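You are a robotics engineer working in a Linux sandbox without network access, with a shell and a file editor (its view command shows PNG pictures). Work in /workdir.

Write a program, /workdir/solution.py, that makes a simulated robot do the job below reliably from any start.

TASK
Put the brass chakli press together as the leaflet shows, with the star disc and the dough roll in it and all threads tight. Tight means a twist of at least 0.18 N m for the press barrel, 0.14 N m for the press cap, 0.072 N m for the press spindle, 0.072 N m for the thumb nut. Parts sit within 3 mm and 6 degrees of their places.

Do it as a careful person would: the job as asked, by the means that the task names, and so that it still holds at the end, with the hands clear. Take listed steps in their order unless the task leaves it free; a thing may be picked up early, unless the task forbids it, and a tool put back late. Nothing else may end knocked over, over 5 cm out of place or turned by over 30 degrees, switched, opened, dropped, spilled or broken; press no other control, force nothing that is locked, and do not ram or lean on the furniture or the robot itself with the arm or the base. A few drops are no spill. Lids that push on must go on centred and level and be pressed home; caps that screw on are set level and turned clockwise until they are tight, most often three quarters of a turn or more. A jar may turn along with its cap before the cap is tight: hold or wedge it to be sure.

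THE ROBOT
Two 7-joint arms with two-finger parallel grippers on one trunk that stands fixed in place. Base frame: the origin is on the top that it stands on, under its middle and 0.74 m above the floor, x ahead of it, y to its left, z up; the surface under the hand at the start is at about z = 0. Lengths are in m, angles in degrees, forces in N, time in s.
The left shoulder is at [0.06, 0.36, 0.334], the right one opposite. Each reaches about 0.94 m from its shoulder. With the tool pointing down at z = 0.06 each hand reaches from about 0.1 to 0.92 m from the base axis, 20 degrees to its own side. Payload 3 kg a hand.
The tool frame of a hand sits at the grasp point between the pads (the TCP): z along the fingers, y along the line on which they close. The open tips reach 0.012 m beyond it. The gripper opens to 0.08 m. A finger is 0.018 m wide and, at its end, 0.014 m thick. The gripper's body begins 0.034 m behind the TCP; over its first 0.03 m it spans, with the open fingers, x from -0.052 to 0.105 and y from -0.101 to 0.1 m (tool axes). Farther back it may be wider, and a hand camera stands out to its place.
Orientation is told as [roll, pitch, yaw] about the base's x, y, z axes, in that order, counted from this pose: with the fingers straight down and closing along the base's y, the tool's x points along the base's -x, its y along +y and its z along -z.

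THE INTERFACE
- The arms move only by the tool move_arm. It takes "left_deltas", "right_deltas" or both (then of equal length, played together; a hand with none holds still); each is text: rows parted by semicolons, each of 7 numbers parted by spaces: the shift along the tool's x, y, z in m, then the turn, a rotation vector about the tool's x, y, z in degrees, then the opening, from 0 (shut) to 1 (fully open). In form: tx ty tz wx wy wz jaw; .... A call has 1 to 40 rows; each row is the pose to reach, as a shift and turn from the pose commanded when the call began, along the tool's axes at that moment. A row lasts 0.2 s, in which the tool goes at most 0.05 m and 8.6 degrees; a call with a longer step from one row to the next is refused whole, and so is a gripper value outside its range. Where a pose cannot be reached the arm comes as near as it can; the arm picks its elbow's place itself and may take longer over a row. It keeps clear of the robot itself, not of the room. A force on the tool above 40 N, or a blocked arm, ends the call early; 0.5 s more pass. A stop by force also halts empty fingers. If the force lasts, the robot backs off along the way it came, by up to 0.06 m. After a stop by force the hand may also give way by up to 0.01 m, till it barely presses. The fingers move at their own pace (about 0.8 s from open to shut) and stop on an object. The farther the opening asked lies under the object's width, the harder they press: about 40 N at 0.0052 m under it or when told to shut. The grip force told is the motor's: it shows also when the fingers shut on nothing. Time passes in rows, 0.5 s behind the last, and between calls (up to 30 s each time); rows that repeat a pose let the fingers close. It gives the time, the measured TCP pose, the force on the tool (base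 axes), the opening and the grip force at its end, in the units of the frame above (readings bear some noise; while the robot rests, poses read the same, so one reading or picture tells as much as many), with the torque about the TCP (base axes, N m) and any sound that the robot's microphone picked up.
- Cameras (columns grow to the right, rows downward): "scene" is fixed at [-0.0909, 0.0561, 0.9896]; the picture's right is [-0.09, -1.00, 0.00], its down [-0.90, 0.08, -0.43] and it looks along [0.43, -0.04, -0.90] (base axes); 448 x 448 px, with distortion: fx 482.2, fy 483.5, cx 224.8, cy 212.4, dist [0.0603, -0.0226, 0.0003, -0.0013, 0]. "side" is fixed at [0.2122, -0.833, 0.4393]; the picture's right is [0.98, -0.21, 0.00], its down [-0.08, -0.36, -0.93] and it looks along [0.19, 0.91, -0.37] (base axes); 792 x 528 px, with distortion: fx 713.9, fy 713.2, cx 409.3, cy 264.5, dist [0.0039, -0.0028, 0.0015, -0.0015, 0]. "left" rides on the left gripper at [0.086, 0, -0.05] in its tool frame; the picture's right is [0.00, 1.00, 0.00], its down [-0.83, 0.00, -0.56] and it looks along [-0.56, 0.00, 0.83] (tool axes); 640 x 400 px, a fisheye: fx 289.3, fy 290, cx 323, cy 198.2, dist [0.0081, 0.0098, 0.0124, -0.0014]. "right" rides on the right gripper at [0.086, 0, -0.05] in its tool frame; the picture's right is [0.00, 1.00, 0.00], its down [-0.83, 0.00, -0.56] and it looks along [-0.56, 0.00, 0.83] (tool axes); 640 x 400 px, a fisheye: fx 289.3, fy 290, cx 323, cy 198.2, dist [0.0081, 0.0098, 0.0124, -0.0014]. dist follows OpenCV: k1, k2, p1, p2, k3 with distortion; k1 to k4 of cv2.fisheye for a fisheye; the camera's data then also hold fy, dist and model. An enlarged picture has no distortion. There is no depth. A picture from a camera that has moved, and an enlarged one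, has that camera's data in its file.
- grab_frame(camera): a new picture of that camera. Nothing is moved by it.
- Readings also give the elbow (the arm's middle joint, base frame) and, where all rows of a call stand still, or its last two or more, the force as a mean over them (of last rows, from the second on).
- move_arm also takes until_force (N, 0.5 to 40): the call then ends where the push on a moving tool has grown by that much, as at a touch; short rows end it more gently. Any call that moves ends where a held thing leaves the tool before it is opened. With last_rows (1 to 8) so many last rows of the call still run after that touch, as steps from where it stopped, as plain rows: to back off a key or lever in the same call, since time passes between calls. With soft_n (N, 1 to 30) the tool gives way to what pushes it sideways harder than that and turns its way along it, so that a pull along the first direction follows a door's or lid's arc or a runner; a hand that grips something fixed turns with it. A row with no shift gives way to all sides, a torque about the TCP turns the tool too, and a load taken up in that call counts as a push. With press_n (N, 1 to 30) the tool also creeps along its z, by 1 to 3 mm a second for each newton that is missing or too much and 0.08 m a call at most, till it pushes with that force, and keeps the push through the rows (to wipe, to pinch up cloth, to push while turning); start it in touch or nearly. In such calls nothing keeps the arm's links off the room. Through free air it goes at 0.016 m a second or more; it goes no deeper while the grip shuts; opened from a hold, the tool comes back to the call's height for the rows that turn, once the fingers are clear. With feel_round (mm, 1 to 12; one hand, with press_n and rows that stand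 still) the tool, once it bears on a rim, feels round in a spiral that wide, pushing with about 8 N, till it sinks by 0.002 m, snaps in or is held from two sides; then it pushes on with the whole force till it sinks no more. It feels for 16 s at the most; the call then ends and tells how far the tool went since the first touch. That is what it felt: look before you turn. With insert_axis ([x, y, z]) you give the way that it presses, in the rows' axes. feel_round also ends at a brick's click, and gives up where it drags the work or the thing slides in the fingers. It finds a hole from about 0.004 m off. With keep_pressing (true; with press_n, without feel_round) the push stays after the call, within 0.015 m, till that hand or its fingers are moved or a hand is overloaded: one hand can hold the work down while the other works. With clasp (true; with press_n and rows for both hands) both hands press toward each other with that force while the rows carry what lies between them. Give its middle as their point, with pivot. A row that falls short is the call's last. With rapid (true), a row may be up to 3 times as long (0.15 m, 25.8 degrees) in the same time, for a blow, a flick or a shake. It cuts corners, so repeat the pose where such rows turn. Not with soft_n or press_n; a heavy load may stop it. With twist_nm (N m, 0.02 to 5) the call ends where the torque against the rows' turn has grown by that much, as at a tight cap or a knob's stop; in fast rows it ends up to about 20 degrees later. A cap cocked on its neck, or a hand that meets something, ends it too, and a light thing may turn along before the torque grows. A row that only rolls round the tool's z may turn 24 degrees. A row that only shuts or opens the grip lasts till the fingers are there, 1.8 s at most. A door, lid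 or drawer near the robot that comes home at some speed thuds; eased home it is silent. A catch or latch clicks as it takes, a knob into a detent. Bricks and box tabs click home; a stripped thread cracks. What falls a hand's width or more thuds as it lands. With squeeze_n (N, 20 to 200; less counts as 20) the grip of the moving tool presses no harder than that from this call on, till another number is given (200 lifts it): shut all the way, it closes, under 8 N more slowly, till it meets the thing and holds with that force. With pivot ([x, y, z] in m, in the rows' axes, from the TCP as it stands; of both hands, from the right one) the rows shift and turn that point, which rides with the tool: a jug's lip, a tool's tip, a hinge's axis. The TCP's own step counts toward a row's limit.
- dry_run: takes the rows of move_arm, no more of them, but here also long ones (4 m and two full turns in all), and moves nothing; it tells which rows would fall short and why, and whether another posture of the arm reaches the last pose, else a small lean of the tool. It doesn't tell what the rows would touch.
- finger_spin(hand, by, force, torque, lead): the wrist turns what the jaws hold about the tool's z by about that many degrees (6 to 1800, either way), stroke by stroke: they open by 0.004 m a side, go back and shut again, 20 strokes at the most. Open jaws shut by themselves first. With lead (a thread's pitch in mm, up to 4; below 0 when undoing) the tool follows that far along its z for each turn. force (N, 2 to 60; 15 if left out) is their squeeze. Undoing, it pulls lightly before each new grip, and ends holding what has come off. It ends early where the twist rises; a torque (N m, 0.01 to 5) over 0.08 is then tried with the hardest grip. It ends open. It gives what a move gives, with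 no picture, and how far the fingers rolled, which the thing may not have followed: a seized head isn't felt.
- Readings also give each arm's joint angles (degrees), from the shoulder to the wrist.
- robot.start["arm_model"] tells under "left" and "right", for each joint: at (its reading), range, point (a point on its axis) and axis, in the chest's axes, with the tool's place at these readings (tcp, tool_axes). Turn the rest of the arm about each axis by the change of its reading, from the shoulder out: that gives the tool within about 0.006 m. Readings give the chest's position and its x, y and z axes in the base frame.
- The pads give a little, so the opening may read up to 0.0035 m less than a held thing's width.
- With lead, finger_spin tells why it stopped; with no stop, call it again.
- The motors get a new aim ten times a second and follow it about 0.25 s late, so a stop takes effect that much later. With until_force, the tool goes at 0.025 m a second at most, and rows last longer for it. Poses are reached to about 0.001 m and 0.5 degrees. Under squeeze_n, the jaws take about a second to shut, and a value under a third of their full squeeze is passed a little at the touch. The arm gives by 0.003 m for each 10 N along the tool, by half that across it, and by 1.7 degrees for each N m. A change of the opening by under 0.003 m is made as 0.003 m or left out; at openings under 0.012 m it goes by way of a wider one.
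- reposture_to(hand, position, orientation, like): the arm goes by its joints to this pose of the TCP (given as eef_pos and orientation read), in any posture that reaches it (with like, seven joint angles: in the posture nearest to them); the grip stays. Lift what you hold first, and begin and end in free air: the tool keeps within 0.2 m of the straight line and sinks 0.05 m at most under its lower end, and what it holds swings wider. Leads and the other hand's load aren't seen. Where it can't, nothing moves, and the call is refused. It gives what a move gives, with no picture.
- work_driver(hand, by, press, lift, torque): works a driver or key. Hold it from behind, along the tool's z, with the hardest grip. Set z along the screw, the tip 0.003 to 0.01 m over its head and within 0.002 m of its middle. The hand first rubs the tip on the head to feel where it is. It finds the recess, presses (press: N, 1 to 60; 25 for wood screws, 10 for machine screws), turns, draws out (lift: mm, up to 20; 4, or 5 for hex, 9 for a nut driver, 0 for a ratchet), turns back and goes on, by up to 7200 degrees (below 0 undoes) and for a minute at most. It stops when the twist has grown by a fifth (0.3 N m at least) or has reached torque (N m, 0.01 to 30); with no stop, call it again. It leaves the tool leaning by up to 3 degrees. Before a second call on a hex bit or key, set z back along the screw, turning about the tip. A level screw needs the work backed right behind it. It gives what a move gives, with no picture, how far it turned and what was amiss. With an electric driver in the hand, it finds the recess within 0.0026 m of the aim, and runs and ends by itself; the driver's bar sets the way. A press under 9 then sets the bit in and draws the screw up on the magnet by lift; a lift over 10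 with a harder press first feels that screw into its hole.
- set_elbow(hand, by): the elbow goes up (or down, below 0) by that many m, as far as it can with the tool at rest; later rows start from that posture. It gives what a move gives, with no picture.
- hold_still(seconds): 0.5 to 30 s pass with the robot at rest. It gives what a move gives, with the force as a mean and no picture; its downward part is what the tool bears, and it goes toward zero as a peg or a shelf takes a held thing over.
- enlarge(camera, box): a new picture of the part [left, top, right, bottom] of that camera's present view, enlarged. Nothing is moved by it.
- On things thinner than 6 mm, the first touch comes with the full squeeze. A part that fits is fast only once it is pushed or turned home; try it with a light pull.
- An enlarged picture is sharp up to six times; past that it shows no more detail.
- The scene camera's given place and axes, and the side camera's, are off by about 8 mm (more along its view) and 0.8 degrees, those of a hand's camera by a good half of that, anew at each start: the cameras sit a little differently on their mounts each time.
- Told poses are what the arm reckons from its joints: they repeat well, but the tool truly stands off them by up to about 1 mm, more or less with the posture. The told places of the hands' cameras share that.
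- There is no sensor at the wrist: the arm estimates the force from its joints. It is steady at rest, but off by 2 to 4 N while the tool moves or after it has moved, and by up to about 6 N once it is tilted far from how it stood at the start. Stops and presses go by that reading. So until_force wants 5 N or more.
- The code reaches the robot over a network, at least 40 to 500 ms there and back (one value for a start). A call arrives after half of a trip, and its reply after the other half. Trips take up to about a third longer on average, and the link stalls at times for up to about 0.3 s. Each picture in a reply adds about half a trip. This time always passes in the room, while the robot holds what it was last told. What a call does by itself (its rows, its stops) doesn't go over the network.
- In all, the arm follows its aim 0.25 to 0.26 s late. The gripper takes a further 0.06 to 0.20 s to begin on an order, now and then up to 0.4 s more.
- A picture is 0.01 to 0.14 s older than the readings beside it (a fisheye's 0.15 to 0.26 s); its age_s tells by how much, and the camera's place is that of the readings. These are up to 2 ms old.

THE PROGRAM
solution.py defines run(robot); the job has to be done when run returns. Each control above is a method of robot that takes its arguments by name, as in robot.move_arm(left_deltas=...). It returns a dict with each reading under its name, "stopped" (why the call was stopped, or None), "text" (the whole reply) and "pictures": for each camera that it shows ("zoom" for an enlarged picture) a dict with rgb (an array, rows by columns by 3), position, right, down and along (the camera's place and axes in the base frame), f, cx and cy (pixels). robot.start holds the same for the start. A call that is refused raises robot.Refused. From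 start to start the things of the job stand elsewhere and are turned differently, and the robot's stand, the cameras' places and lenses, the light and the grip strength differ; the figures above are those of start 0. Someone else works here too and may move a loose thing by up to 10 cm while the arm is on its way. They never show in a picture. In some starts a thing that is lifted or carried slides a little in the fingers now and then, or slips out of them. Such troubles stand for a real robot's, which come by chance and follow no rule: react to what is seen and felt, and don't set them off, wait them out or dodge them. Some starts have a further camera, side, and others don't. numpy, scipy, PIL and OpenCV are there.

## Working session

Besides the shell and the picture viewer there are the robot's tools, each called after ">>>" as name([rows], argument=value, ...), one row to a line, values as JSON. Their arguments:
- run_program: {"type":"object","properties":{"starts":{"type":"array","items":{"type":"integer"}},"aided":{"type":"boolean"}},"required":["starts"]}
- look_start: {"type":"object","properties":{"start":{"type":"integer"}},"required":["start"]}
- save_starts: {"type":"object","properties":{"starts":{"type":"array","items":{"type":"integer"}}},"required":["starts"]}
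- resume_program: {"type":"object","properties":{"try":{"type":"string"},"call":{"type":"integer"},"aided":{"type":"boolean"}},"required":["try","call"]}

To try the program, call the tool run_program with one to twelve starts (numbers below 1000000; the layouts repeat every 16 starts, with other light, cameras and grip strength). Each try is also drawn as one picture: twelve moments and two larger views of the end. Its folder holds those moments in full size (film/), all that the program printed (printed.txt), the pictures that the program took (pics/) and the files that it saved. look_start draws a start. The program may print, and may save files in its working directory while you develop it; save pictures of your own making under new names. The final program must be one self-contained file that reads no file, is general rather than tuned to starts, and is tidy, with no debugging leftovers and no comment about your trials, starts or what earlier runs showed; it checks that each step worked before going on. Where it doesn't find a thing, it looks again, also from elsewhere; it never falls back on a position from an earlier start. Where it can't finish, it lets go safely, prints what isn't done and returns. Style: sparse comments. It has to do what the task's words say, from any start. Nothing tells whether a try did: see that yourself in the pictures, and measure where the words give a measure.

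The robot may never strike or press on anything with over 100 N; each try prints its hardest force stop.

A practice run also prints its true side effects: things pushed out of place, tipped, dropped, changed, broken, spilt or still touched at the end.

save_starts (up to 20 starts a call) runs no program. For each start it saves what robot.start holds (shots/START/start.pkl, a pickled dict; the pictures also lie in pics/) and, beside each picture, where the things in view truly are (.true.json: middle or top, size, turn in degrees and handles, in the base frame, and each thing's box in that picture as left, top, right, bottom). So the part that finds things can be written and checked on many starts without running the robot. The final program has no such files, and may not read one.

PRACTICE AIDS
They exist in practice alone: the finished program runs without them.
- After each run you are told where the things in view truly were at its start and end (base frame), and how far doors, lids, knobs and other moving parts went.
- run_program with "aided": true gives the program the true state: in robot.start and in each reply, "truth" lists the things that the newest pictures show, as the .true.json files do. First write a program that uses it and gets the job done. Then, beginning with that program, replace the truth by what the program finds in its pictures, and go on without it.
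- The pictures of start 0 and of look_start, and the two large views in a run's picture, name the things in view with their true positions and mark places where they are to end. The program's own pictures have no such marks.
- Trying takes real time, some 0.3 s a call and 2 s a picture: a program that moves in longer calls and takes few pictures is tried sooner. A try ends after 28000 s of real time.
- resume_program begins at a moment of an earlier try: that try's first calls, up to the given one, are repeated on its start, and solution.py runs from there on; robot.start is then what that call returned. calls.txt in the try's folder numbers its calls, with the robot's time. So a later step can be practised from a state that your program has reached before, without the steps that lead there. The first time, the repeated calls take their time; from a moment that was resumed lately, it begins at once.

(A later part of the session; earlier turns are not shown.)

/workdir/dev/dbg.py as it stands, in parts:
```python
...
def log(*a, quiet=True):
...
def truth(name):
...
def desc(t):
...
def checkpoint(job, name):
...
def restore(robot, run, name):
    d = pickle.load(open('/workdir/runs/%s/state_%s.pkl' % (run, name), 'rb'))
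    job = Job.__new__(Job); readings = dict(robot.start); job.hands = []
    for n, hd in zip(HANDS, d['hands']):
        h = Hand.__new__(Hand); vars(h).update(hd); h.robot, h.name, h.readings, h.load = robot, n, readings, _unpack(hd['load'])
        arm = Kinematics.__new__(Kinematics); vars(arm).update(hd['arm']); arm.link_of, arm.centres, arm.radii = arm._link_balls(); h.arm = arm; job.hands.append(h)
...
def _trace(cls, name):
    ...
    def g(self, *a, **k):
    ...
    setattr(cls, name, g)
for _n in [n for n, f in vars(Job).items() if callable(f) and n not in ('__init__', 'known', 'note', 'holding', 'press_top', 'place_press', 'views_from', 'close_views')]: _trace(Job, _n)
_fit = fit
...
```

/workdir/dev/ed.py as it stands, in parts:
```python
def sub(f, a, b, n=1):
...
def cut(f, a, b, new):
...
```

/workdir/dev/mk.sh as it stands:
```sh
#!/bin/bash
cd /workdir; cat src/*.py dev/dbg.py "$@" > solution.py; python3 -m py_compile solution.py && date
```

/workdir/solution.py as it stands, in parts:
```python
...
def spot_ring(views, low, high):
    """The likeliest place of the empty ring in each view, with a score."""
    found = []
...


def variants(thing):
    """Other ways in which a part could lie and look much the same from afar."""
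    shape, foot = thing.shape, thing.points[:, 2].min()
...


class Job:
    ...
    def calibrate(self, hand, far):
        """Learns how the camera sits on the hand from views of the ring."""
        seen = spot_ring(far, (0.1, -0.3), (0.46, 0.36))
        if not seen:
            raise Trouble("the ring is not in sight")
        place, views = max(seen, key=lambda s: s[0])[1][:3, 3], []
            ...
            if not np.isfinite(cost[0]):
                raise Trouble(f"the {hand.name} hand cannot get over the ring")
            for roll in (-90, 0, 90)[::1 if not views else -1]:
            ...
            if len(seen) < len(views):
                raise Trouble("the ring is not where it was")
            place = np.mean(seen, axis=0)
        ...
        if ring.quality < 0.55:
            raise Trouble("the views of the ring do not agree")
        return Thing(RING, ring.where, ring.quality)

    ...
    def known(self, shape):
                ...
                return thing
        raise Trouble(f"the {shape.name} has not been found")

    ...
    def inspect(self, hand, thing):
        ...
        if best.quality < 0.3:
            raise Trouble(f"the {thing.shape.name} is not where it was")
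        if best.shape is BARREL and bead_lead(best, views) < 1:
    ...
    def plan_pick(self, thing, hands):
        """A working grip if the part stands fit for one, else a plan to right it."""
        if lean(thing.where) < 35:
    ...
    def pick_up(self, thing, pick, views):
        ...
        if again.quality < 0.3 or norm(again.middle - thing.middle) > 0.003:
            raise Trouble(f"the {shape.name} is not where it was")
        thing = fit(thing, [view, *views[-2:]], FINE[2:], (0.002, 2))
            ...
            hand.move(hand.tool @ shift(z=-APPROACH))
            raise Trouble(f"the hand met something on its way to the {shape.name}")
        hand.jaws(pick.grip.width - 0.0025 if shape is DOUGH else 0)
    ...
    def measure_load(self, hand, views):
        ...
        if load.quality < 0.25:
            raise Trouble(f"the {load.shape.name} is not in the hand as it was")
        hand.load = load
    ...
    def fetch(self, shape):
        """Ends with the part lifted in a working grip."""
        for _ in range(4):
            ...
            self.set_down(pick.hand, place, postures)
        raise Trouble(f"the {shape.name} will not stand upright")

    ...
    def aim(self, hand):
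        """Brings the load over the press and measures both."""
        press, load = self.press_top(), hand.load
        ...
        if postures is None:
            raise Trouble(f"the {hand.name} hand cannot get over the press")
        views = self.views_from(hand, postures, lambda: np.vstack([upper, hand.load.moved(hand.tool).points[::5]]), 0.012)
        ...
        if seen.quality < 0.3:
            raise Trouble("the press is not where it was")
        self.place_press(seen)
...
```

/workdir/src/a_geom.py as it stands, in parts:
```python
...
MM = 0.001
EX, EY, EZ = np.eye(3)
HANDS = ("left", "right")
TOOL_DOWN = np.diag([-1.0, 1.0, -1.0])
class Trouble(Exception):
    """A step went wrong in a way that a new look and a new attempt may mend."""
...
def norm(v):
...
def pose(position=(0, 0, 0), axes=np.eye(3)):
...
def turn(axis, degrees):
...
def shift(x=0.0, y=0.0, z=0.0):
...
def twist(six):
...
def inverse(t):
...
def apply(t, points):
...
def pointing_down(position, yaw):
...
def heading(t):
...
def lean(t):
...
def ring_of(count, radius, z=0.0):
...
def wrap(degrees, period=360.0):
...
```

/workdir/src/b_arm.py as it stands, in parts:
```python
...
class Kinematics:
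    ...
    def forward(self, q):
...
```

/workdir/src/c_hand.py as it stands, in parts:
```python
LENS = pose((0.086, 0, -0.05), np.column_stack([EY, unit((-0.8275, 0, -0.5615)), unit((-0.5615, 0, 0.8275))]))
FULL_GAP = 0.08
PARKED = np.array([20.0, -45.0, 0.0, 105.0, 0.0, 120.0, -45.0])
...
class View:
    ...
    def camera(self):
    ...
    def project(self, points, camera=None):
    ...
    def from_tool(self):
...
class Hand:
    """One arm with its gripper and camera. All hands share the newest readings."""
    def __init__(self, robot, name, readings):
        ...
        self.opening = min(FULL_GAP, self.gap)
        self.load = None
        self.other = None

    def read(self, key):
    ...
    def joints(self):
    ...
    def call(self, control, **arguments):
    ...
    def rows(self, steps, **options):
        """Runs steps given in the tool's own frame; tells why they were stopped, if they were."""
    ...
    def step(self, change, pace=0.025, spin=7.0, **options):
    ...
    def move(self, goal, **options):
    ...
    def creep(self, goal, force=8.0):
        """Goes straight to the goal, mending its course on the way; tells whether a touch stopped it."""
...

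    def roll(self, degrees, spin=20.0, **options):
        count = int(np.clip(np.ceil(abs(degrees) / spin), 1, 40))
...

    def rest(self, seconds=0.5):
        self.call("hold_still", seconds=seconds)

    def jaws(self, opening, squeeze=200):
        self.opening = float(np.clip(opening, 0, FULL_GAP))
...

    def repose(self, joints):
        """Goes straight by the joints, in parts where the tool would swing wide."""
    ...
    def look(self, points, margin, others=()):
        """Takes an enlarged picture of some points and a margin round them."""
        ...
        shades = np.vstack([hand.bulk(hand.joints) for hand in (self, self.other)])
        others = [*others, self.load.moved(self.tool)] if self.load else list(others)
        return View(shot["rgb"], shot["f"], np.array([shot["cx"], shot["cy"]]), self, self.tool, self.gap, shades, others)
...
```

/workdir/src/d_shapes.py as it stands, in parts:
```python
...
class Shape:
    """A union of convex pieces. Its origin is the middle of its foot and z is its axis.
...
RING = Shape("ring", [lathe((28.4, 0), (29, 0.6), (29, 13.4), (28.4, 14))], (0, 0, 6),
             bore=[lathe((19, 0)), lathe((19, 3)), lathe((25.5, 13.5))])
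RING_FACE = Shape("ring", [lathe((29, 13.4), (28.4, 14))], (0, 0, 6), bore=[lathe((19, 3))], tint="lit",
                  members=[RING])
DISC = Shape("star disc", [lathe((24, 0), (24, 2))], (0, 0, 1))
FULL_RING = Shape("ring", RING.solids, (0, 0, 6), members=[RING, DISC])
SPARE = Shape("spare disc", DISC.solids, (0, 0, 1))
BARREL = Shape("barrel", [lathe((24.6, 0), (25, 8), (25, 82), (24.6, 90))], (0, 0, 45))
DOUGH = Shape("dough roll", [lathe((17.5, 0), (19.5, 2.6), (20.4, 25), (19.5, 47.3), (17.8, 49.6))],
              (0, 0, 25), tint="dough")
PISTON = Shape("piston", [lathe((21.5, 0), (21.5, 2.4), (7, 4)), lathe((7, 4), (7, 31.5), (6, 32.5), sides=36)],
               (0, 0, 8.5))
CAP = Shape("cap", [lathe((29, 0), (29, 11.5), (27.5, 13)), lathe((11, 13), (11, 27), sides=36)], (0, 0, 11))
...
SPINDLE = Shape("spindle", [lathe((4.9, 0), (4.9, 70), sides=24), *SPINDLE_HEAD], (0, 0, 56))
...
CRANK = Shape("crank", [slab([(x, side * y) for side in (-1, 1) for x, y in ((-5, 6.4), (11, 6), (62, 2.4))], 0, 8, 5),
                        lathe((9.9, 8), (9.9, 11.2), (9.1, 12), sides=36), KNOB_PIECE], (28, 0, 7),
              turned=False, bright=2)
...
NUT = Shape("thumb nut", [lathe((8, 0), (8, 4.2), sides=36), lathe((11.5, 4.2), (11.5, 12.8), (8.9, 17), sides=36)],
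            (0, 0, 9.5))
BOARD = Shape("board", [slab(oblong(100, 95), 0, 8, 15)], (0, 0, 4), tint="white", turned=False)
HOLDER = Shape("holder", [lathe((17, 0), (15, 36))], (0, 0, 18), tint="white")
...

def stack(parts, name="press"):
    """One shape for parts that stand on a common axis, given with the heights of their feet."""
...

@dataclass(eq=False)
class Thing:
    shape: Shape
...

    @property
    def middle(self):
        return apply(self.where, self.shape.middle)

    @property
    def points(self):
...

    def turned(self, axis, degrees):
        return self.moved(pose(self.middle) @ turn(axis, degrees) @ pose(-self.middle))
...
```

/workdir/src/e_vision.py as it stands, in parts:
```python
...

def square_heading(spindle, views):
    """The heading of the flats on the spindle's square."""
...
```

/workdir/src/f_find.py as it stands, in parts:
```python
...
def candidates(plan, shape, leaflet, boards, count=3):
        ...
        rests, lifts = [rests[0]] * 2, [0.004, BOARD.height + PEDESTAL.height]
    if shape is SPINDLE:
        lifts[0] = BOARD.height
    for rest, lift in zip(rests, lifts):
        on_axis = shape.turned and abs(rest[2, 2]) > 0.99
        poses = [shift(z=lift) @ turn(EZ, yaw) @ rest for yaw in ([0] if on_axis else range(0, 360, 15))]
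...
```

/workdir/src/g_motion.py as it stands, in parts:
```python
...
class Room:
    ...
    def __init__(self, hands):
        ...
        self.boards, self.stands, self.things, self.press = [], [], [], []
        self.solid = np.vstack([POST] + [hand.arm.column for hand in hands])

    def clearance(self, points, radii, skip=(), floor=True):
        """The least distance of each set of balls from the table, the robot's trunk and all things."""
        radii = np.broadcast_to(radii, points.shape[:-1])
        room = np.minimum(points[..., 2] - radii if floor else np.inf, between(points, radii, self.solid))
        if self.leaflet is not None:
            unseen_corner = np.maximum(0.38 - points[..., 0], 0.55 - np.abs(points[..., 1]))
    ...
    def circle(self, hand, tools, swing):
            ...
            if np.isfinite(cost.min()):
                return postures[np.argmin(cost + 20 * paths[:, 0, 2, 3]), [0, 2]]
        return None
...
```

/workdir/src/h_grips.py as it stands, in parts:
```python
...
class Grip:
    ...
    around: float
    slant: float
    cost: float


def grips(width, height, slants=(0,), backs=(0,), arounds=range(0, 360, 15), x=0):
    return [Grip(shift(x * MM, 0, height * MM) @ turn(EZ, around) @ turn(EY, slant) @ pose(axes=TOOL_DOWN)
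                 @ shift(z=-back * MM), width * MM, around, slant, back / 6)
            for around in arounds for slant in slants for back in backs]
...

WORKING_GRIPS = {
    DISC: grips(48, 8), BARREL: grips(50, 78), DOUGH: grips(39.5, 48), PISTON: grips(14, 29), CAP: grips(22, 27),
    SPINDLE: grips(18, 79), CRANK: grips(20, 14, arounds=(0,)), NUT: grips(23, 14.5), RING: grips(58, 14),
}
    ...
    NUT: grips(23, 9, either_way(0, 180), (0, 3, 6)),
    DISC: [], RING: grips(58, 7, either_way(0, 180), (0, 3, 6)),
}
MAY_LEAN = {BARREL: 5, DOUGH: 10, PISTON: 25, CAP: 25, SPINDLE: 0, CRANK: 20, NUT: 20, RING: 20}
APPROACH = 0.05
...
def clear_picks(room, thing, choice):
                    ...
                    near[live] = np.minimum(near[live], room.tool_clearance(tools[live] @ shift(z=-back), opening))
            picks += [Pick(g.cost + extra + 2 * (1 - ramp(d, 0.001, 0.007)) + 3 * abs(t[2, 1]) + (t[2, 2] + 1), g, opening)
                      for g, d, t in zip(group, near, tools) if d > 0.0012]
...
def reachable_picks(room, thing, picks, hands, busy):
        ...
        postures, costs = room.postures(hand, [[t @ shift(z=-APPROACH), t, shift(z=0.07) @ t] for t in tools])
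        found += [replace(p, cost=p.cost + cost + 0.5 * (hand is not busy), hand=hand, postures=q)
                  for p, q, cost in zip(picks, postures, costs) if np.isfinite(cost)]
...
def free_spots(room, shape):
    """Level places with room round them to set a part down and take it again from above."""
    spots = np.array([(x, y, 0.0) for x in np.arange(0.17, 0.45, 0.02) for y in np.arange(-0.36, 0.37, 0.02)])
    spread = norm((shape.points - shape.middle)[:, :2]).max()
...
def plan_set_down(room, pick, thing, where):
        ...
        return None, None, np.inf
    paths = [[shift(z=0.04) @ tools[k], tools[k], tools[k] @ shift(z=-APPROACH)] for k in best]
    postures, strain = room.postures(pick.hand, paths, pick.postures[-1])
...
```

View /workdir/dev/v.png

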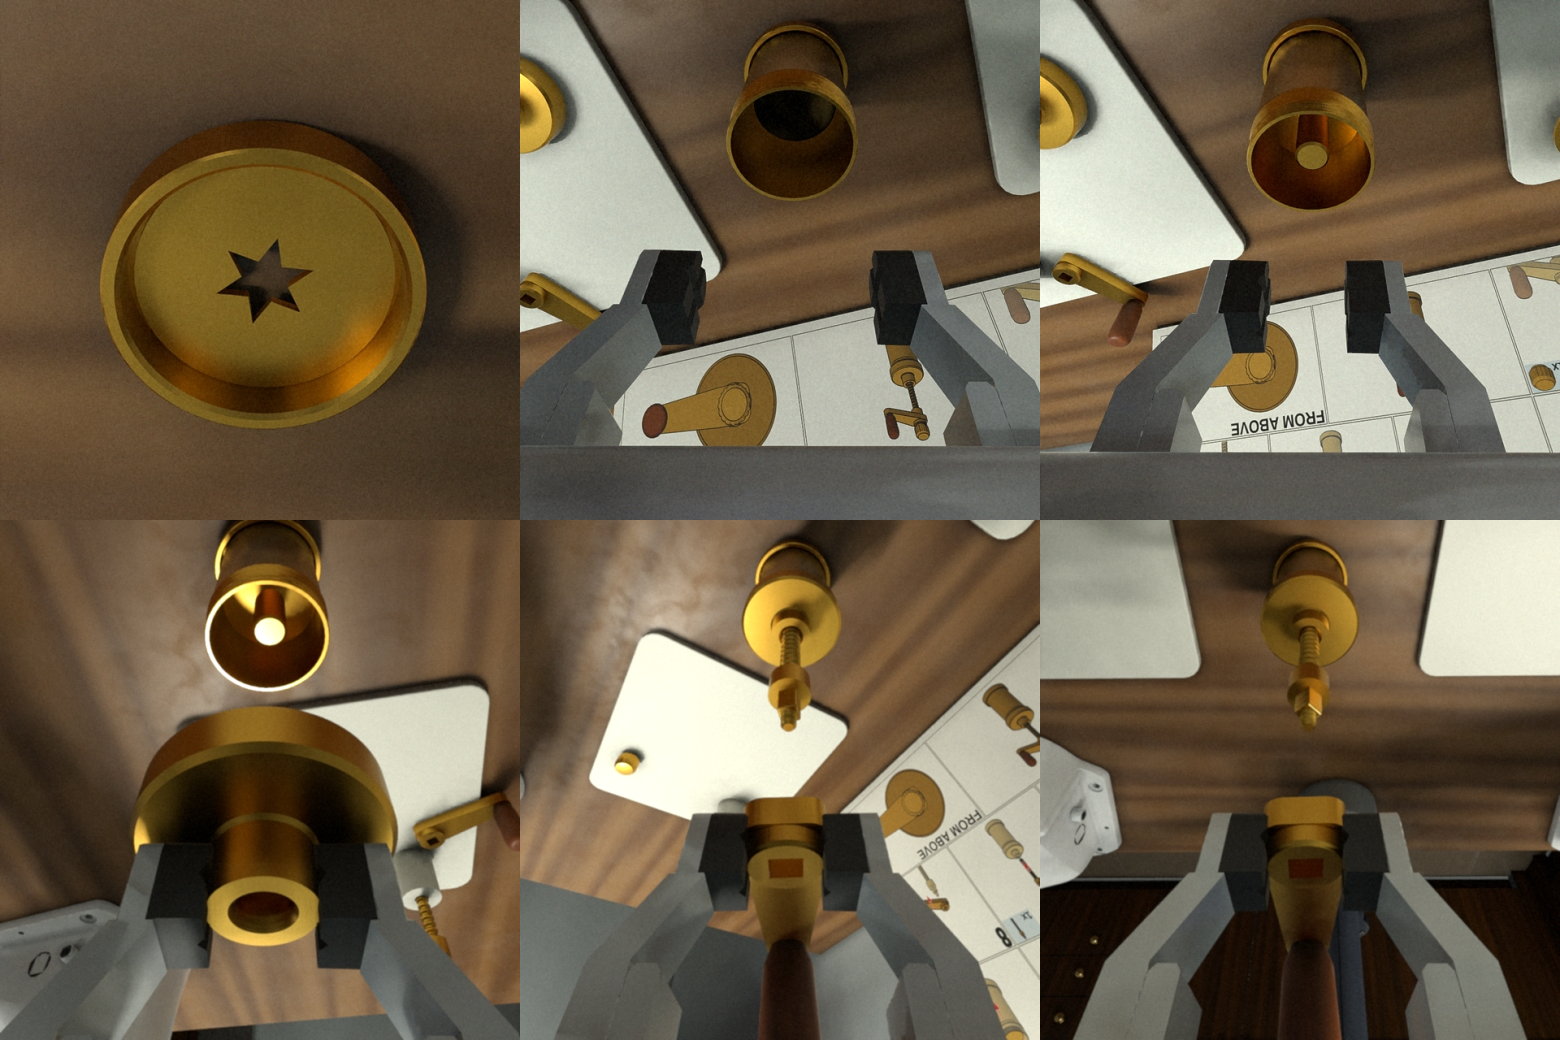

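```bash
cd /workdir && cat > /tmp/ed1.py <<'E'
exec(open('/workdir/dev/ed.py').read())
# vision
cut('src/e_vision.py', 'def square_heading', None, '''def rim_height(views, mouth, radius, heights):
    """The height at which a round edge shows best down the barrel, whose mouth is at the given point."""
    offsets = np.vstack([np.zeros(3), ring_of(6, 0.8 * MM), ring_of(8, 1.5 * MM)])
    rims = np.array([ring_of(16, radius, z) for z in heights])[:, None] + offsets[:, None] + mouth * (1, 1, 0)
    score = 0
    for view in views:
        eye = view.camera[:3, 3]
        crossing = eye + (rims - eye) * (mouth[2] - eye[2]) / (rims[..., 2:] - eye[2])
        shown = norm(crossing - mouth) < BORE - 1 * MM
        shown &= np.roll(shown, 1, axis=2)
        edges = contrast(view, rims, np.roll(rims, 1, axis=2))
        score = score + np.sum(edges * shown, axis=2) / np.maximum(shown.sum(axis=2), 5)
    return heights[score.max(axis=1).argmax()]


def find_star(views, centre):
    """The middle of the star's hole near the ring's centre, or None."""
    across = np.arange(-12, 12.1, 0.5)
    spots = centre + MM * np.stack(np.meshgrid(across, across, np.arange(2.0, 18.0, 0.5)), axis=-1).reshape(-1, 3)
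    score = 0
    for view in views:
        brass, size = likeness(view, "brass"), view.f * MM / norm(centre - view.camera[:3, 3])
        wide, narrow = (sample(cv2.GaussianBlur(brass, (0, 0), s * size), view.project(spots)) for s in (7, 3.5))
        score = score + (wide - narrow) / len(views)
    best = spots[score.argmax()]
    around = np.mean([sample(likeness(v, "brass"), v.project(best + ring_of(24, 0.013))) for v in views])
    return best if score.max() > 0.15 and around > 0.6 else None
''')
# shapes
sub('src/d_shapes.py', 'DOUGH = Shape(', 'BORE = 22 * MM\nDOUGH = Shape(')
cut('src/d_shapes.py', 'def stack(', '@dataclass(eq=False)\nclass Thing', '''def stack(parts):
    """One shape for parts that stand on a common axis, given with the heights of their feet."""
    solids = [(points + (0, 0, height), is_round) for shape, height in parts
              for points, is_round in shape.solids[:shape.bright]]
    top = max(points[:, 2].max() for points, _ in solids)
    shapes = [shape for shape, _ in parts]
    return Shape("press", solids, (0, 0, top / 2 / MM), turned=CRANK not in shapes, members=[*shapes, DISC, DOUGH, PISTON])


''')
sub('src/d_shapes.py', '''    def turned(self, axis, degrees):''', '''    def spun(self, degrees):
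        return replace(self, where=self.where @ turn(EZ, degrees))

    def turned(self, axis, degrees):''')
# grips
sub('src/h_grips.py', '''    DISC: grips(48, 8), BARREL''', '''    DISC: grips(48, 8) + grips(48, 8, backs=(SKIM,)), BARREL''')
sub('src/h_grips.py', ''', NUT: grips(23, 14.5), RING: grips(58, 14),''', ''', NUT: grips(23, 14.5),''')
sub('src/h_grips.py', '''    DISC: [], RING: grips(58, 7, either_way(0, 180), (0, 3, 6)),''', '''    DISC: [],''')
sub('src/h_grips.py', '''NUT: 20, RING: 20}''', '''NUT: 20, DISC: 0}''')
sub('src/h_grips.py', '''WORKING_GRIPS = {''', '''SKIM = 6.5
WORKING_GRIPS = {''')
sub('src/h_grips.py', '''    slant: float
    cost: float
''', '''    slant: float
    back: float
''')
sub('src/h_grips.py', '''around, slant, back / 6)''', '''around, slant, back)''')
sub('src/h_grips.py', '''Pick(g.cost + extra + 2 *''', '''Pick(g.back / 6 + extra + 2 *''')
sub('src/h_grips.py', '''cost=p.cost + cost + 0.5 * (hand is not busy),''', '''cost=p.cost + cost + 0.5 * (hand is not busy) + room.whim(),''')
sub('src/h_grips.py', '''    spots = np.array([(x, y, 0.0) for x in''', '''    if shape is SPINDLE:
        spots = np.array([t.where[:3, 3] for t in room.stands if t.shape is HOLDER]).reshape(-1, 3)
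        return spots, np.zeros(len(spots))
    spots = np.array([(x, y, 0.0) for x in''')
sub('src/h_grips.py', '''[[shift(z=0.04) @ tools[k], tools[k]''', '''[[shift(z=APPROACH) @ tools[k], tools[k]''')
# motion
sub('src/g_motion.py', '''        self.solid = np.vstack([POST] + [hand.arm.column for hand in hands])
''', '''        self.solid = np.vstack([POST] + [hand.arm.column for hand in hands])
        self.setbacks, self.dice = 0, np.random.default_rng(0)

    def whim(self, size=None):
        """A chance cost, so that what has failed is not done again in just the same way."""
        return 0.5 * min(self.setbacks, 3) * self.dice.random(size)
''')
sub('src/g_motion.py', '''np.argmin(cost + 20 * paths[:, 0, 2, 3])''', '''np.argmin(cost + 20 * paths[:, 0, 2, 3] + self.whim(len(cost)))''')
E
python3 /tmp/ed1.py
cat > src/i_job.py <<'E'


# ---------------------------------------------------------------- knowing the table

LOOSE = (DISC, BARREL, DOUGH, PISTON, CAP, SPINDLE, CRANK, NUT)
SURVEY_EYES = ((0.33, 0.42, 0.44), (0.5, 0.22, 0.44), (0.3, 0.02, 0.44))
ON_TABLE = ((0.02, 0.02, 0.0003), 0.05)
CLOSING_IN = np.r_[COARSE, FINE[3:]]


def spot_ring(views, low, high):
    """The likeliest place of the empty ring in each view, with a score."""
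    found = []
    for view in views:
        plan = Plan([view], low, high, 3 * MM)
        found += plan.peaks([plan.match(RING, np.eye(4), [0.007], "brass", 0.006)], [np.eye(4)], 1, 0.03)
    return found


def variants(thing):
    """Other ways in which a part could lie and look much the same from afar."""
    shape, foot = thing.shape, thing.points[:, 2].min()
    if shape in (NUT, CRANK):
        rests = [(rest, yaw) for rest in shape.rests()
                 for yaw in ([0] if shape.turned and abs(rest[2, 2]) > 0.99 else range(0, 360, 60 if shape.turned else 180))]
        base = shift(*thing.middle[:2], foot) @ turn(EZ, heading(thing.where))
        return [thing] + [Thing(shape, base @ turn(EZ, yaw) @ rest) for rest, yaw in rests]
    return [thing]


def level(thing):
    return thing.turned(np.cross(thing.where[:3, 2], EZ), lean(thing.where))


def best_fit(fits):
    return max(fits, key=lambda t: t.quality)


class Scout:
    """Finds the things on the table and keeps track of them."""

    def __init__(self, robot):
        readings = dict(robot.start)
        self.hands = [Hand(robot, name, readings) for name in HANDS]
        self.hands[0].other, self.hands[1].other = self.hands[::-1]
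        self.room = Room(self.hands)
        self.busy = self.hands[0]

    def clear_the_view(self):
        for hand in self.hands:
            hand.opening = FULL_GAP
            hand.move(shift(z=max(0.0, 0.38 - hand.tool[2, 3])) @ hand.tool, pace=0.04)
        for hand in sorted(self.hands, key=lambda h: -h.side * h.tool[1, 3]):
            self.room.drive(hand, PARKED)

    def survey(self, hand, wide=None, out=0.22):
        """Views of one side of the table, from other places after each setback."""
        room, views, target = self.room, [], (0.3, hand.side * out, 0)
        for x, y, z in SURVEY_EYES:
            eye = np.array((x, hand.side * (y + out - 0.22), z)) + 0.04 * room.whim(3) - 0.04 * room.whim(3)
            room.travel(hand, room.vantage(hand, [eye], target))
            hand.rest()
            views.append(hand.look(target, 0.25))
            if wide is not None:
                wide.append(hand.look(target, 1.0))
        return views

    def calibrate(self, hand, far):
        """Learns how the camera sits on the hand from views of the ring."""
        seen = spot_ring(far, (0.1, -0.3), (0.46, 0.36))
        if not seen:
            raise Trouble("the ring is not in sight")
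        place, views = max(seen, key=lambda s: s[0])[1][:3, 3], []
        for offset in ((0.03, hand.side * 0.07, 0.24), (0, 0, 0.125)):
            postures, cost = self.room.postures(hand, [[pointing_down(place + offset, -hand.side * 90)]])
            if not np.isfinite(cost[0]):
                raise Trouble(f"the {hand.name} hand cannot get over the ring")
            for roll in (-90, 0, 90)[::1 if not views else -1]:
                self.room.travel(hand, np.append(postures[0, 0, :6], hand.arm.easy[6] + roll))
                hand.rest()
                views.append(hand.look(place + (0, 0, 0.007), 0.05))
            seen = [where[:3, 3] for score, where in spot_ring(views, place[:2] - 0.06, place[:2] + 0.06) if score > 0.6]
            if len(seen) < len(views):
                raise Trouble("the ring is not where it was")
            place = np.mean(seen, axis=0)
        hand.mount = np.eye(4)
        ring = fit(Thing(RING, pose(place)), views, np.r_[12 * MM, COARSE], ON_TABLE, 0.15 * MM, calibrate=True)
        ring = fit(Thing(RING_FACE, ring.where), views, FINE[2:], ON_TABLE, 0.15 * MM, calibrate=True)
        if ring.quality < 0.55:
            raise Trouble("the views of the ring do not agree")
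        return Thing(RING, shift(*ring.where[:2, 3]), ring.quality)

    def take_stock(self, views, shapes):
        room = self.room
        plan = Plan(views, (0.07, -0.5), (0.56, 0.56), 2.5 * MM)
        found = [c for shape in {*shapes, DISC} for c in candidates(plan, shape, room.leaflet, room.boards)]
        chosen = choose(found, [*shapes, DISC, DISC], room.press)
        discs = sorted((t for t in chosen if t.shape is DISC), key=lambda t: -open_centre(t, views))
        for k, disc in enumerate(discs):
            if k or DISC not in shapes or open_centre(disc, views) < 0.4:
                disc.shape = SPARE
        room.things = [tidy_frame(t) for t in chosen]

    def get_to_know(self):
        room, near, wide = self.room, [], []
        self.clear_the_view()
        for hand in self.hands:
            views = self.survey(hand, wide)
            learn_colours(hand, views)
            room.press = [self.calibrate(hand, views)]
            near += views
            self.busy = hand
        room.leaflet, room.boards = find_furniture(wide)
        self.take_stock(near, LOOSE)
        for thing in room.things:
            foot = shift(*thing.where[:2, 3], BOARD.height)
            if thing.shape in (DISC, SPARE) and thing.where[2, 3] > 0.017:
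                room.stands.append(Thing(PEDESTAL, foot))
            if thing.shape is SPINDLE and lean(thing.where) < 10:
                room.stands.append(Thing(HOLDER, foot))

    def known(self, shape):
        for thing in self.room.things:
            if thing.shape is shape:
                return thing
        raise Trouble(f"the {shape.name} has not been found")

    def forget(self, shape):
        self.room.things = [t for t in self.room.things if t.shape is not shape]

    def note(self, thing):
        self.forget(thing.shape)
        self.room.things.append(tidy_frame(thing))
        return self.room.things[-1]

    def views_from(self, hand, postures, points, margin):
        self.busy, views = hand, []
        for posture in postures:
            self.room.travel(hand, posture)
            hand.rest()
            views.append(self.room.look(hand, points(), margin))
        return views

    def close_views(self, hand, thing, margin=0.022):
        room = self.room
        poses = [pointing_down((*thing.middle[:2], thing.top + rise), yaw)
                 for rise in (0.07, 0.12) for yaw in range(0, 360, 40)]
        postures = room.circle(hand, poses, 100)
        if postures is None:
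            eyes = thing.middle + np.vstack([ring_of(8, 0.1, 0.17), ring_of(8, 0.12, 0.26)])
            first = room.vantage(hand, eyes, thing.middle)
            taken = (hand.arm.forward(first)[0] @ LENS)[:3, 3]
            postures = first, room.vantage(hand, eyes[norm((eyes - taken)[:, :2]) > 0.1], thing.middle)
        return self.views_from(hand, postures, lambda: thing.points[::5], margin)

    def inspect(self, hand, thing):
        """Measures a part from near by, with the hand that is to take it."""
        views = self.close_views(hand, thing)
        best = best_fit(judge(fit(t, views, CLOSING_IN, (0.01, 20)), views) for t in variants(thing))
        if best.quality < 0.3:
            raise Trouble(f"the {thing.shape.name} is not where it was")
        if best.shape is BARREL and bead_lead(best, views) < 1:
            best = flipped(best)
        if best.shape is not SPINDLE and lean(best.where) < 6:
            flat = judge(fit(level(best), views, FINE[1:], (0.002, (0.02, 0.02, 5))), views)
            best = flat if flat.quality > best.quality - 0.1 else best
        return self.note(best), views

    def press_top(self):
        """What is built so far, as one thing whose origin is the ring's."""
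        ring, *rest = self.room.press
        outer = [t for t in self.room.press if t.shape not in (DISC, DOUGH, PISTON)]
        if len(outer) == 1:
            return Thing(FULL_RING if rest else RING, ring.where.copy())
        shape = stack([(t.shape, t.where[2, 3] - ring.where[2, 3]) for t in outer])
        return Thing(shape, pose(ring.where[:3, 3]) @ turn(EZ, heading(rest[-1].where)))

    def place_press(self, where):
        base = self.room.press[0].where[2, 3]
        for part in self.room.press:
            part.where = where @ shift(z=part.where[2, 3] - base)

    def locate_press(self, views, places=(), wobble=0.15 * MM):
        """Fits the press where it was last seen and at some other places."""
        press, fits = self.press_top(), []
        for place in [press.where, *places]:
            for yaw in range(0, 360, 360 if press.shape.turned else 15):
                seen = fit(Thing(press.shape, place).spun(yaw), views, CLOSING_IN, ((0.01, 0.01, 0.001), (0.05, 0.05, 10)), wobble)
                fits.append(replace(seen, quality=seen.quality - 0.1 * bool(fits)))
        seen = best_fit(fits)
        if seen.quality < 0.3:
            raise Trouble("the press is not where it was")
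        base = ground(self.room.boards, seen.where[:3, 3])
        self.place_press(shift(*seen.where[:2, 3], base) @ turn(EZ, heading(seen.where)))
        return seen

    def search_press(self, views):
        press = self.press_top()
        plan = Plan(views, press.where[:2, 3] - 0.16, press.where[:2, 3] + 0.16, 2.5 * MM)
        heights = [z for z in (0.011, 0.03, 0.06, 0.09) if z < press.shape.height]
        peaks = plan.peaks([plan.match(press.shape, np.eye(4), heights, "brass", 0.006)], [np.eye(4)], 4, 0.03)
        places = [shift(z=ground(self.room.boards, where[:3, 3])) @ where for _, where in peaks]
        self.locate_press(views, places, 0.7 * MM)


# ---------------------------------------------------------------- taking things

LOAD_SLACK = {CRANK: ((0.0007, 0.001, 0.004), (0.7, 1.0, 2.0)), DOUGH: ((0.002, 0.001, 0.004), (0.7, 1.0, 0.7))}


class Porter(Scout):
    """Picks parts up, and stands those upright that lie otherwise."""

    def plan_pick(self, thing, hands):
        """A working grip if the part stands fit for one, else a plan to right it."""
        if lean(thing.where) < 35:
            picks = clear_picks(self.room, thing, WORKING_GRIPS[thing.shape])
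            picks = reachable_picks(self.room, thing, picks[:24], hands, self.busy)
            if picks:
                return thing, picks[0], None, None
        return plan_righting(self.room, thing, hands, self.busy)

    def pick_up(self, thing, pick, views):
        room, hand, shape = self.room, pick.hand, thing.shape
        hand.jaws(pick.opening)
        room.travel(hand, pick.postures[0])
        self.busy = hand
        hand.rest()
        view = room.look(hand, thing.points[::5], 0.012)
        again = fit(thing, [view], FINE, (0.002, 1))
        if again.quality < 0.3 or norm(again.middle - thing.middle) > 0.003:
            raise Trouble(f"the {shape.name} is not where it was")
        tilt = 0.02 if lean(thing.where) < 0.3 else 2
        thing = fit(thing, [view, *views[-2:]], FINE[2:], (0.002, (tilt, tilt, 2)))
        if shape is DISC and pick.grip.back == SKIM:
            hand.creep(thing.where @ pick.grip.where @ shift(z=5 * MM), 5.0)
        elif hand.creep(thing.where @ pick.grip.where):
            raise Trouble(f"the hand met something on its way to the {shape.name}")
        hand.grasp(pick.grip.width, pick.grip.width - 0.0025 if shape is DOUGH else 0)
        hand.load = thing.moved(inverse(hand.tool))
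        hand.load.where[1, 3] -= apply(hand.load.where, pick.grip.where[:3, 3])[1]
        self.forget(shape)
        hand.move(shift(z=0.012) @ hand.tool, pace=0.006)
        hand.move(shift(z=0.058) @ hand.tool, pace=0.015)

    def measure_load(self, hand, views):
        slack = LOAD_SLACK.get(hand.load.shape, ((0.004, 0.001, 0.004), (0.7, 5.0, 0.7)))
        load = fit(hand.load, [v.from_tool() for v in views], np.r_[COARSE[1:4], FINE[1:]], slack, 0.05 * MM)
        if load.quality < 0.25:
            raise Trouble(f"the {load.shape.name} is not in the hand as it was")
        hand.load = load

    def set_down(self, hand, place, postures):
        room = self.room
        room.travel(hand, postures[0])
        hand.rest()
        self.measure_load(hand, [room.look(hand, hand.held.points[::5], 0.012)])
        hand.creep(shift(z=0.6 * MM) @ place @ inverse(hand.load.where), 6.0)
        thing = hand.held
        hand.release(0.014)
        hand.step(shift(z=-APPROACH), pace=0.015)
        thing = level(thing) if lean(thing.where) < 45 else thing
        self.note(thing.moved(shift(z=ground(room.boards, thing.middle) - thing.points[:, 2].min())))

    def put_away(self, hand):
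        """Stands the load on a free spot."""
        load = hand.load
        pick = Pick(0, Grip(inverse(load.where), hand.gap, 0, 0, 0), min(hand.gap + 0.014, FULL_GAP), hand, [hand.joints])
        where = grounded(load.shape, level(hand.held).where if lean(hand.held.where) < 45 else hand.held.where)
        place, postures, cost = plan_set_down(self.room, pick, hand.held, where)
        if not np.isfinite(cost):
            raise Trouble(f"there is no room to put the {load.shape.name} down")
        self.set_down(hand, place, postures)

    def fetch(self, shape):
        """Ends with the part lifted in a working grip."""
        for _ in range(4):
            hand = self.plan_pick(self.known(shape), self.hands)[1].hand
            hand.jaws(FULL_GAP)
            thing, views = self.inspect(hand, self.known(shape))
            thing, pick, place, postures = self.plan_pick(thing, self.hands)
            if pick.hand is not hand:
                pick.hand.jaws(FULL_GAP)
                thing, views = self.inspect(pick.hand, thing)
                thing, pick, place, postures = self.plan_pick(thing, [pick.hand])
            self.pick_up(thing, pick, views)
            if place is None:
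                return
            self.set_down(pick.hand, place, postures)
        raise Trouble(f"the {shape.name} will not stand upright")
E
cat > src/j_build.py <<'E'


# ---------------------------------------------------------------- building the press

@dataclass
class Step:
    """One picture of the leaflet.

    seat and entry are the heights of the part's foot over the ring's, at home and where it first bears;
    a part with no entry falls into place. push presses a thread while it runs and while it is tightened.
    """
    shape: Shape
    seat: float
    entry: float = 0.0
    pitch: float = 0.0
    twist: float = 0.0
    push: tuple = ()


STEPS = (
    Step(DISC, 3 * MM),
    Step(BARREL, 5 * MM, 9 * MM, 2 * MM, 0.18, (20, 28)),
    Step(DOUGH, 5 * MM),
    Step(PISTON, 54.6 * MM),
    Step(CAP, 85 * MM, 89 * MM, 2 * MM, 0.14, (12, 28)),
    Step(SPINDLE, 88 * MM, 108 * MM, 5 * MM, 0.072, (8, 24)),
    Step(CRANK, 170 * MM, 182 * MM),
    Step(NUT, 182 * MM, 186 * MM, 1 * MM, 0.072, (6, 24)),
)
STROKE = 240
TIPS = 12.7 * MM
ATTEMPTS = 8
STILL = np.eye(4)


class Builder(Porter):
    """Puts the parts together."""

    def axis(self, height=0.0):
        return self.room.press[0].where[:3, 3] + (0, 0, height)

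    def foot(self, thing):
        return thing.where[2, 3] - self.axis()[2]

    def holding(self, hand, height, yaw):
        """The tool pose that holds the load upright on the axis of the press."""
        local = inverse(hand.load.where)
        return pose(self.axis(height)) @ turn(EZ, yaw - heading(local @ pose(axes=TOOL_DOWN))) @ local

    def lower(self, hand, height, force=6.0):
        return hand.creep(self.holding(hand, height, hand.yaw), force)

    def work_points(self, hand):
        press = self.press_top()
        return np.vstack([press.points[press.points[:, 2] > press.top - 0.04], hand.held.points])[::5]

    def aim(self, hand):
        """Brings the load over the press and measures both."""
        load = hand.load
        depth = load.points[:, 2].max() - LENS[2, 3]
        radius = norm(load.shape.points[:, :2][load.shape.points[:, 2] < 0.02]).max() if load.shape.turned else 0.012
        rise = np.clip(depth * ((LENS[0, 3] + 0.033) / (LENS[0, 3] - radius) - 1), 0.04, 0.11)
        height = self.press_top().shape.height + rise
        postures = self.room.circle(hand, [self.holding(hand, height, yaw) for yaw in range(0, 360, 20)], 120)
        if postures is None:
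            raise Trouble(f"the {hand.name} hand cannot get over the press")
        views = self.views_from(hand, postures, lambda: self.work_points(hand), 0.012)
        self.measure_load(hand, views)
        self.locate_press(views)

    def wind_for(self, hand, low, windings):
        """Rolls the wrist to the first of some windings at which the hand has room at a low pose."""
        tools = [low @ turn(EZ, winding - hand.winding) for winding in windings]
        near = self.room.tool_clearance(tools, hand.opening + 0.012, skip=[t.shape for t in self.room.press])
        if near.max() < 0.002:
            raise Trouble("there is no room for the hand over the press")
        self.room.travel(hand, hand.wound(windings[np.argmax(np.minimum(near, 0.01))]))

    def come_down(self, hand, step):
        """Lowers the load to just over the press, and looks whether both are still as they were."""
        press = self.press_top()
        windings = [-115] if step.entry else sorted(range(-120, 121, 15), key=lambda w: abs(w - hand.winding))
        height = press.shape.height + 5 * MM
        self.wind_for(hand, self.holding(hand, step.entry or height, hand.yaw), windings)
        if self.lower(hand, height + 3 * MM, 8.0):
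            raise Trouble(f"the {step.shape.name} met something over the press")
        hand.rest()
        view = self.room.look(hand, np.vstack([press.points[::5], hand.held.points[::5]]), 0.008)
        seen = fit(press, [view], FINE, (0.002, 0.05))
        if seen.quality < 0.25 or norm(seen.middle - press.middle) > 0.003:
            raise Trouble("the press is not where it was")
        self.measure_load(hand, [view])
        self.lower(hand, height - 2 * MM)

    def drop_in(self, hand, step):
        """Lets the part go with the fingertips just over the rim."""
        height = self.press_top().shape.height + TIPS - hand.load.where[2, 3]
        if self.lower(hand, height, 5.0) and self.foot(hand.held) > height + 4 * MM:
            raise Trouble(f"the {step.shape.name} does not go in")
        hand.release(0.008)

    def set_on(self, hand, step):
        """Sets the part on the start of its thread, feeling round for it if it lands on the rim."""
        limit = step.entry + 2.2 * MM
        self.lower(hand, step.entry - 4 * MM)
        if self.foot(hand.held) > limit:
            hand.rest()
            self.measure_load(hand, [self.room.look(hand, hand.held.points[::5], 0.008)])
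        if self.foot(hand.held) > limit:
            hand.rows([STILL] * 3, press_n=8, feel_round=3)
        if self.foot(hand.held) > limit:
            raise Trouble(f"the {step.shape.name} does not find its thread")

    def slip_on(self, hand, step):
        """Turns the crank under a light push till it finds the square, then rocks it home."""
        self.lower(hand, step.entry - 5 * MM, 5.0)
        for _ in range(9):
            if self.foot(hand.held) < step.entry - 3 * MM:
                break
            hand.rows([turn(EZ, a) for a in np.arange(0, 21, 2.5)], press_n=5, soft_n=2)
        else:
            raise Trouble("the crank does not find the square")
        for _ in range(5):
            before = self.foot(hand.held)
            hand.rows([turn(EZ, a) for a in (0, -1.5, -3, -4, -3, -1.5, 0, 1, 0, -1, -1)], press_n=9, soft_n=2)
            if self.foot(hand.held) > before - 0.4 * MM:
                break
        part = level(hand.held)
        hand.release(0.012, 9)
        return part

    def start_thread(self, hand, step):
        """The first stroke goes round the axis of the press, wherever the part sits in the fingers."""
        axis, tool = pose(self.axis()), hand.tool
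        arc = [inverse(tool) @ axis @ turn(EZ, -a) @ inverse(axis) @ tool for a in range(8, STROKE + 1, 8)]
        hand.strain([STILL] * 2 + arc, step.push[0])
        part = hand.held
        hand.release(0.012, step.push[0])
        return part

    def screw(self, hand, step, foot, left):
        """Turns a part that stands on its thread until it is tight.

        The push holds the ring on the table against the twist. Once the thread is home the whole press
        slips round, at a twist that grows with the push and stays too low to strip anything.
        """
        grip = WORKING_GRIPS[step.shape][0]
        place = self.axis(foot + grip.where[2, 3])
        twists = []
        for _ in range(int(left / STROKE) + 5):
            hand.roll(-STROKE / 2 - hand.winding, 22.0)
            hand.move(pointing_down(place, hand.yaw), pace=0.01)
            hand.grasp(grip.width)
            push = step.push[int(left < STROKE / 2)]
            tight = False
            for part in [30] * (STROKE // 30) if push == step.push[1] else [STROKE]:
                hand.strain([STILL] * 2 + [turn(EZ, a) for a in range(15, part + 1, 15)], push)
                left -= part
                twists.append(-hand.roll_torque if part == 30 else 0.0)
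                tight = left < -120 and np.mean(twists[-6:]) > max(step.twist, 0.14)
                if tight:
                    break
            place = hand.tool[:3, 3]
            place[2] = max(place[2], self.axis(step.seat + grip.where[2, 3])[2])
            hand.release(0.012, push)
            if tight:
                self.place_press(shift(*place[:2], self.axis()[2]) @ turn(EZ, heading(self.room.press[0].where)))
                return
        raise Trouble(f"the {step.shape.name} does not get tight")

    def centre_disc(self, hand):
        """Nudges a disc that lies on the ring's rim into the ring, from all sides."""
        for windings in ((-105, 75, -90, 90), (-15, 0, 15), (-60, 120), (30, 45)):
            low = pointing_down(self.axis(RING.height + TIPS), hand.yaw)
            hand.jaws(FULL_GAP)
            self.wind_for(hand, low, windings)
            hand.creep(pointing_down(low[:3, 3], hand.yaw), 5.0)
            hand.jaws(0.049)
            hand.jaws(FULL_GAP)
            hand.step(shift(z=-0.08))

    def examine(self, hand, step, yaw=0.0):
        """Looks at the press; gives the part if it stands square on its axis, at whatever height."""
        shape = step.shape
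        self.forget(shape)
        part = Thing(shape, pose(self.axis(step.seat)) @ turn(EZ, yaw))
        whole = Thing(stack([(self.press_top().shape, 0), (SPINDLE if shape is CRANK else shape, step.seat)]), pose(self.axis()))
        views = self.close_views(hand, whole, 0.012)
        if shape is DISC:
            star = find_star(views, self.axis())
            return None if star is None else Thing(DISC, pose(star - (0, 0, DISC.height / 2)))
        if shape in (DOUGH, PISTON):
            heights = part.top + np.arange(-12, 12.1, 0.5) * MM
            rim = rim_height(views, self.axis(self.press_top().shape.height), 0.0195 if shape is DOUGH else 0.0065, heights)
            return part.moved(shift(z=rim - part.top))
        starts = [part.moved(shift(z=z)).spun(a) for z in np.arange(0, step.entry - step.seat + 1 * MM, 4 * MM)
                  for a in range(0, 360, 360 if shape.turned else 20)]
        part = best_fit(fit(t, views, CLOSING_IN[2:], (0.003, (0.05, 0.05, 10)), 0.15 * MM) for t in starts)
        return part if part.quality > 0.35 and norm((part.where[:3, 3] - self.axis())[:2]) > -1 else None

    def put_on(self, step):
        """Fetches the part and works it into the press."""
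        if self.busy.load is None:
            self.fetch(step.shape)
        hand, yaw = self.busy, 0.0
        self.aim(hand)
        self.come_down(hand, step)
        if step.pitch:
            self.set_on(hand, step)
            part = self.start_thread(hand, step)
            self.screw(hand, step, self.foot(part), 360 * (step.entry - step.seat) / step.pitch - STROKE)
        elif step.entry:
            yaw = heading(self.slip_on(hand, step).where)
        else:
            self.drop_in(hand, step)
        hand.move(shift(z=0.06) @ hand.tool, pace=0.015)
        return self.examine(hand, step, yaw)
E
cat > /tmp/ed2.py <<'E'
exec(open('/workdir/dev/ed.py').read())
sub('src/c_hand.py', '''    @property
    def gap(self):''', '''    def wound(self, winding):
        return np.append(self.joints[:6], self.arm.easy[6] + winding * self.arm.roll_sign)

    @property
    def yaw(self):
        return heading(self.tool @ pose(axes=TOOL_DOWN))

    @property
    def held(self):
        return self.load.moved(self.tool)

    @property
    def gap(self):''')
sub('src/c_hand.py', '''    @property
    def force(self):
        return self.read("contact_force")

''', '')
cut('src/c_hand.py', '    def roll(self', '    def rest(', '''    def roll(self, degrees, spin=20.0):
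        count = int(np.clip(np.ceil(abs(degrees) / spin), 1, 40))
        return self.rows([turn(EZ, degrees * k / count) for k in range(1, count + 1)])

    def strain(self, steps, push):
        """Runs steps under a push along the tool, giving way sideways so that nothing is tipped."""
        self.sunk = push * 0.4 * MM
        stopped = self.rows(steps, press_n=push, soft_n=2)
        if stopped:
            raise Trouble(f"the {self.name} hand was stopped: {stopped}")

''')
cut('src/c_hand.py', '    def jaws(', '    def repose(', '''    def jaws(self, opening):
        self.opening = float(np.clip(opening, 0, FULL_GAP))
        self.rows([np.eye(4)])

    def grasp(self, width, opening=0.0):
        self.jaws(opening)
        self.rest()
        if abs(self.gap - width + 0.001) > 0.004:
            raise Trouble(f"the {self.name} hand missed its grip")

    def release(self, spare):
        """Opens the jaws; after a push the arm's aim lies too deep, so it is drawn back as well."""
        self.load = None
        self.jaws(self.gap + spare)
        if self.sunk:
            self.rows([shift(z=-self.sunk - 1 * MM)])
            self.sunk = 0.0

''')
sub('src/c_hand.py', '''        self.load = None
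        self.other = None''', '''        self.load = None
        self.sunk = 0.0
        self.other = None''')
sub('src/c_hand.py', '[*others, self.load.moved(self.tool)]', '[*others, self.held]')
sub('src/j_build.py', 'hand.release(0.012, 9)', 'hand.release(0.012)')
sub('src/j_build.py', 'hand.release(0.012, step.push[0])', 'hand.release(0.012)')
sub('src/j_build.py', 'hand.release(0.012, push)', 'hand.release(0.012)')
sub('src/j_build.py', 'hand.rows([turn(EZ, a) for a in np.arange(0, 21, 2.5)], press_n=5, soft_n=2)', 'hand.strain([turn(EZ, a) for a in np.arange(0, 21, 2.5)], 5)')
sub('src/j_build.py', 'hand.rows([turn(EZ, a) for a in (0, -1.5, -3, -4, -3, -1.5, 0, 1, 0, -1, -1)], press_n=9, soft_n=2)', 'hand.strain([turn(EZ, a) for a in (0, -1.5, -3, -4, -3, -1.5, 0, 1, 0, -1, -1)], 9)')
# dev helpers
sub('dev/dbg.py', "job = Job.__new__(Job)", "job = Builder.__new__(Builder)")
sub('dev/dbg.py', "h = Hand.__new__(Hand); vars(h).update(hd);", "h = Hand.__new__(Hand); vars(h).update(hd); h.sunk = 0.0;")
sub('dev/dbg.py', "for _n in [n for n, f in vars(Job).items() if callable(f) and n not in ('__init__', 'known', 'note', 'holding', 'press_top', 'place_press', 'views_from', 'close_views')]: _trace(Job, _n)",
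 "for _c in (Scout, Porter, Builder):\n    for _n in [n for n, f in vars(_c).items() if callable(f) and n not in ('__init__', 'known', 'note', 'forget', 'holding', 'press_top', 'place_press', 'views_from', 'close_views', 'axis', 'foot', 'work_points', 'lower')]: _trace(_c, _n)")
E
python3 /tmp/ed2.py
cat > dev/x_screw.py <<'E'
def status(h, *names):
    h.call('grab_frame', camera='scene'); 
    out = ' | '.join('%s %s yaw %d tilt %s z %s' % (n, [round(1000*x) for x in truth(n)['centre'][:2]], truth(n)['yaw'], truth(n)['tilt'], [round(1000*x) for x in truth(n)['foot_top_z']]) for n in names)
    log('  TRUE', out, 'rel', [int(wrap(truth(a)['yaw'] - truth(b)['yaw'])) for a, b in zip(names, names[1:])])
E
cat > dev/e15.py <<'E'
def run(robot):
    job = restore(robot, '024_start12', 'crank_aimed'); room = job.room; h = job.busy
    N = ('crank', 'spindle', 'ring'); status(h, *N)
    log([desc(t) for t in room.press]); job.place_press(shift(*room.press[-1].where[:2, 3]))
    part = job.put_on(STEPS[6]); status(h, *N)
    room.press.append(Thing(CRANK, pose(job.axis(0.170)) @ turn(EZ, heading(part.where)))); job.place_press(pose(job.axis()) @ turn(EZ, heading(part.where))); checkpoint(job, 'crank')
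    for k in range(3):
        try:
            job.fetch(NUT); h = job.busy; job.aim(h); break
        except Trouble as e:
            log('TROUBLE', e, quiet=False); h = job.busy
            h.step(shift(z=-0.05), pace=0.015); h.jaws(0.08)
            views = job.survey(job.hands[1]) + job.survey(job.hands[0]); job.take_stock(views, [NUT])
    checkpoint(job, 'nut_aimed'); step = STEPS[7]; N = ('nut', 'crank', 'ring')
    job.come_down(h, step); job.lower(h, 0.178); status(h, *N); checkpoint(job, 'nut_on')
    part = job.start_thread(h, step); status(h, *N)
    for k in range(8):
        h.roll(-120 - h.winding, 22.0); h.move(pointing_down(job.axis(truth('nut')['foot_top_z'][0] + 0.0145), h.yaw)); h.grasp(0.023)
        ring = truth('ring')['yaw']
        h.strain([STILL] * 2 + [turn(EZ, a) for a in range(15, 241, 15)], 6); status(h, *N); h.release(0.012)
        if abs(wrap(truth('ring')['yaw'] - ring)) > 25: break
    checkpoint(job, 'nut_seated')
E
dev/mk.sh dev/x_screw.py dev/e15.py
```

```text
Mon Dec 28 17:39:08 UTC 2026
```

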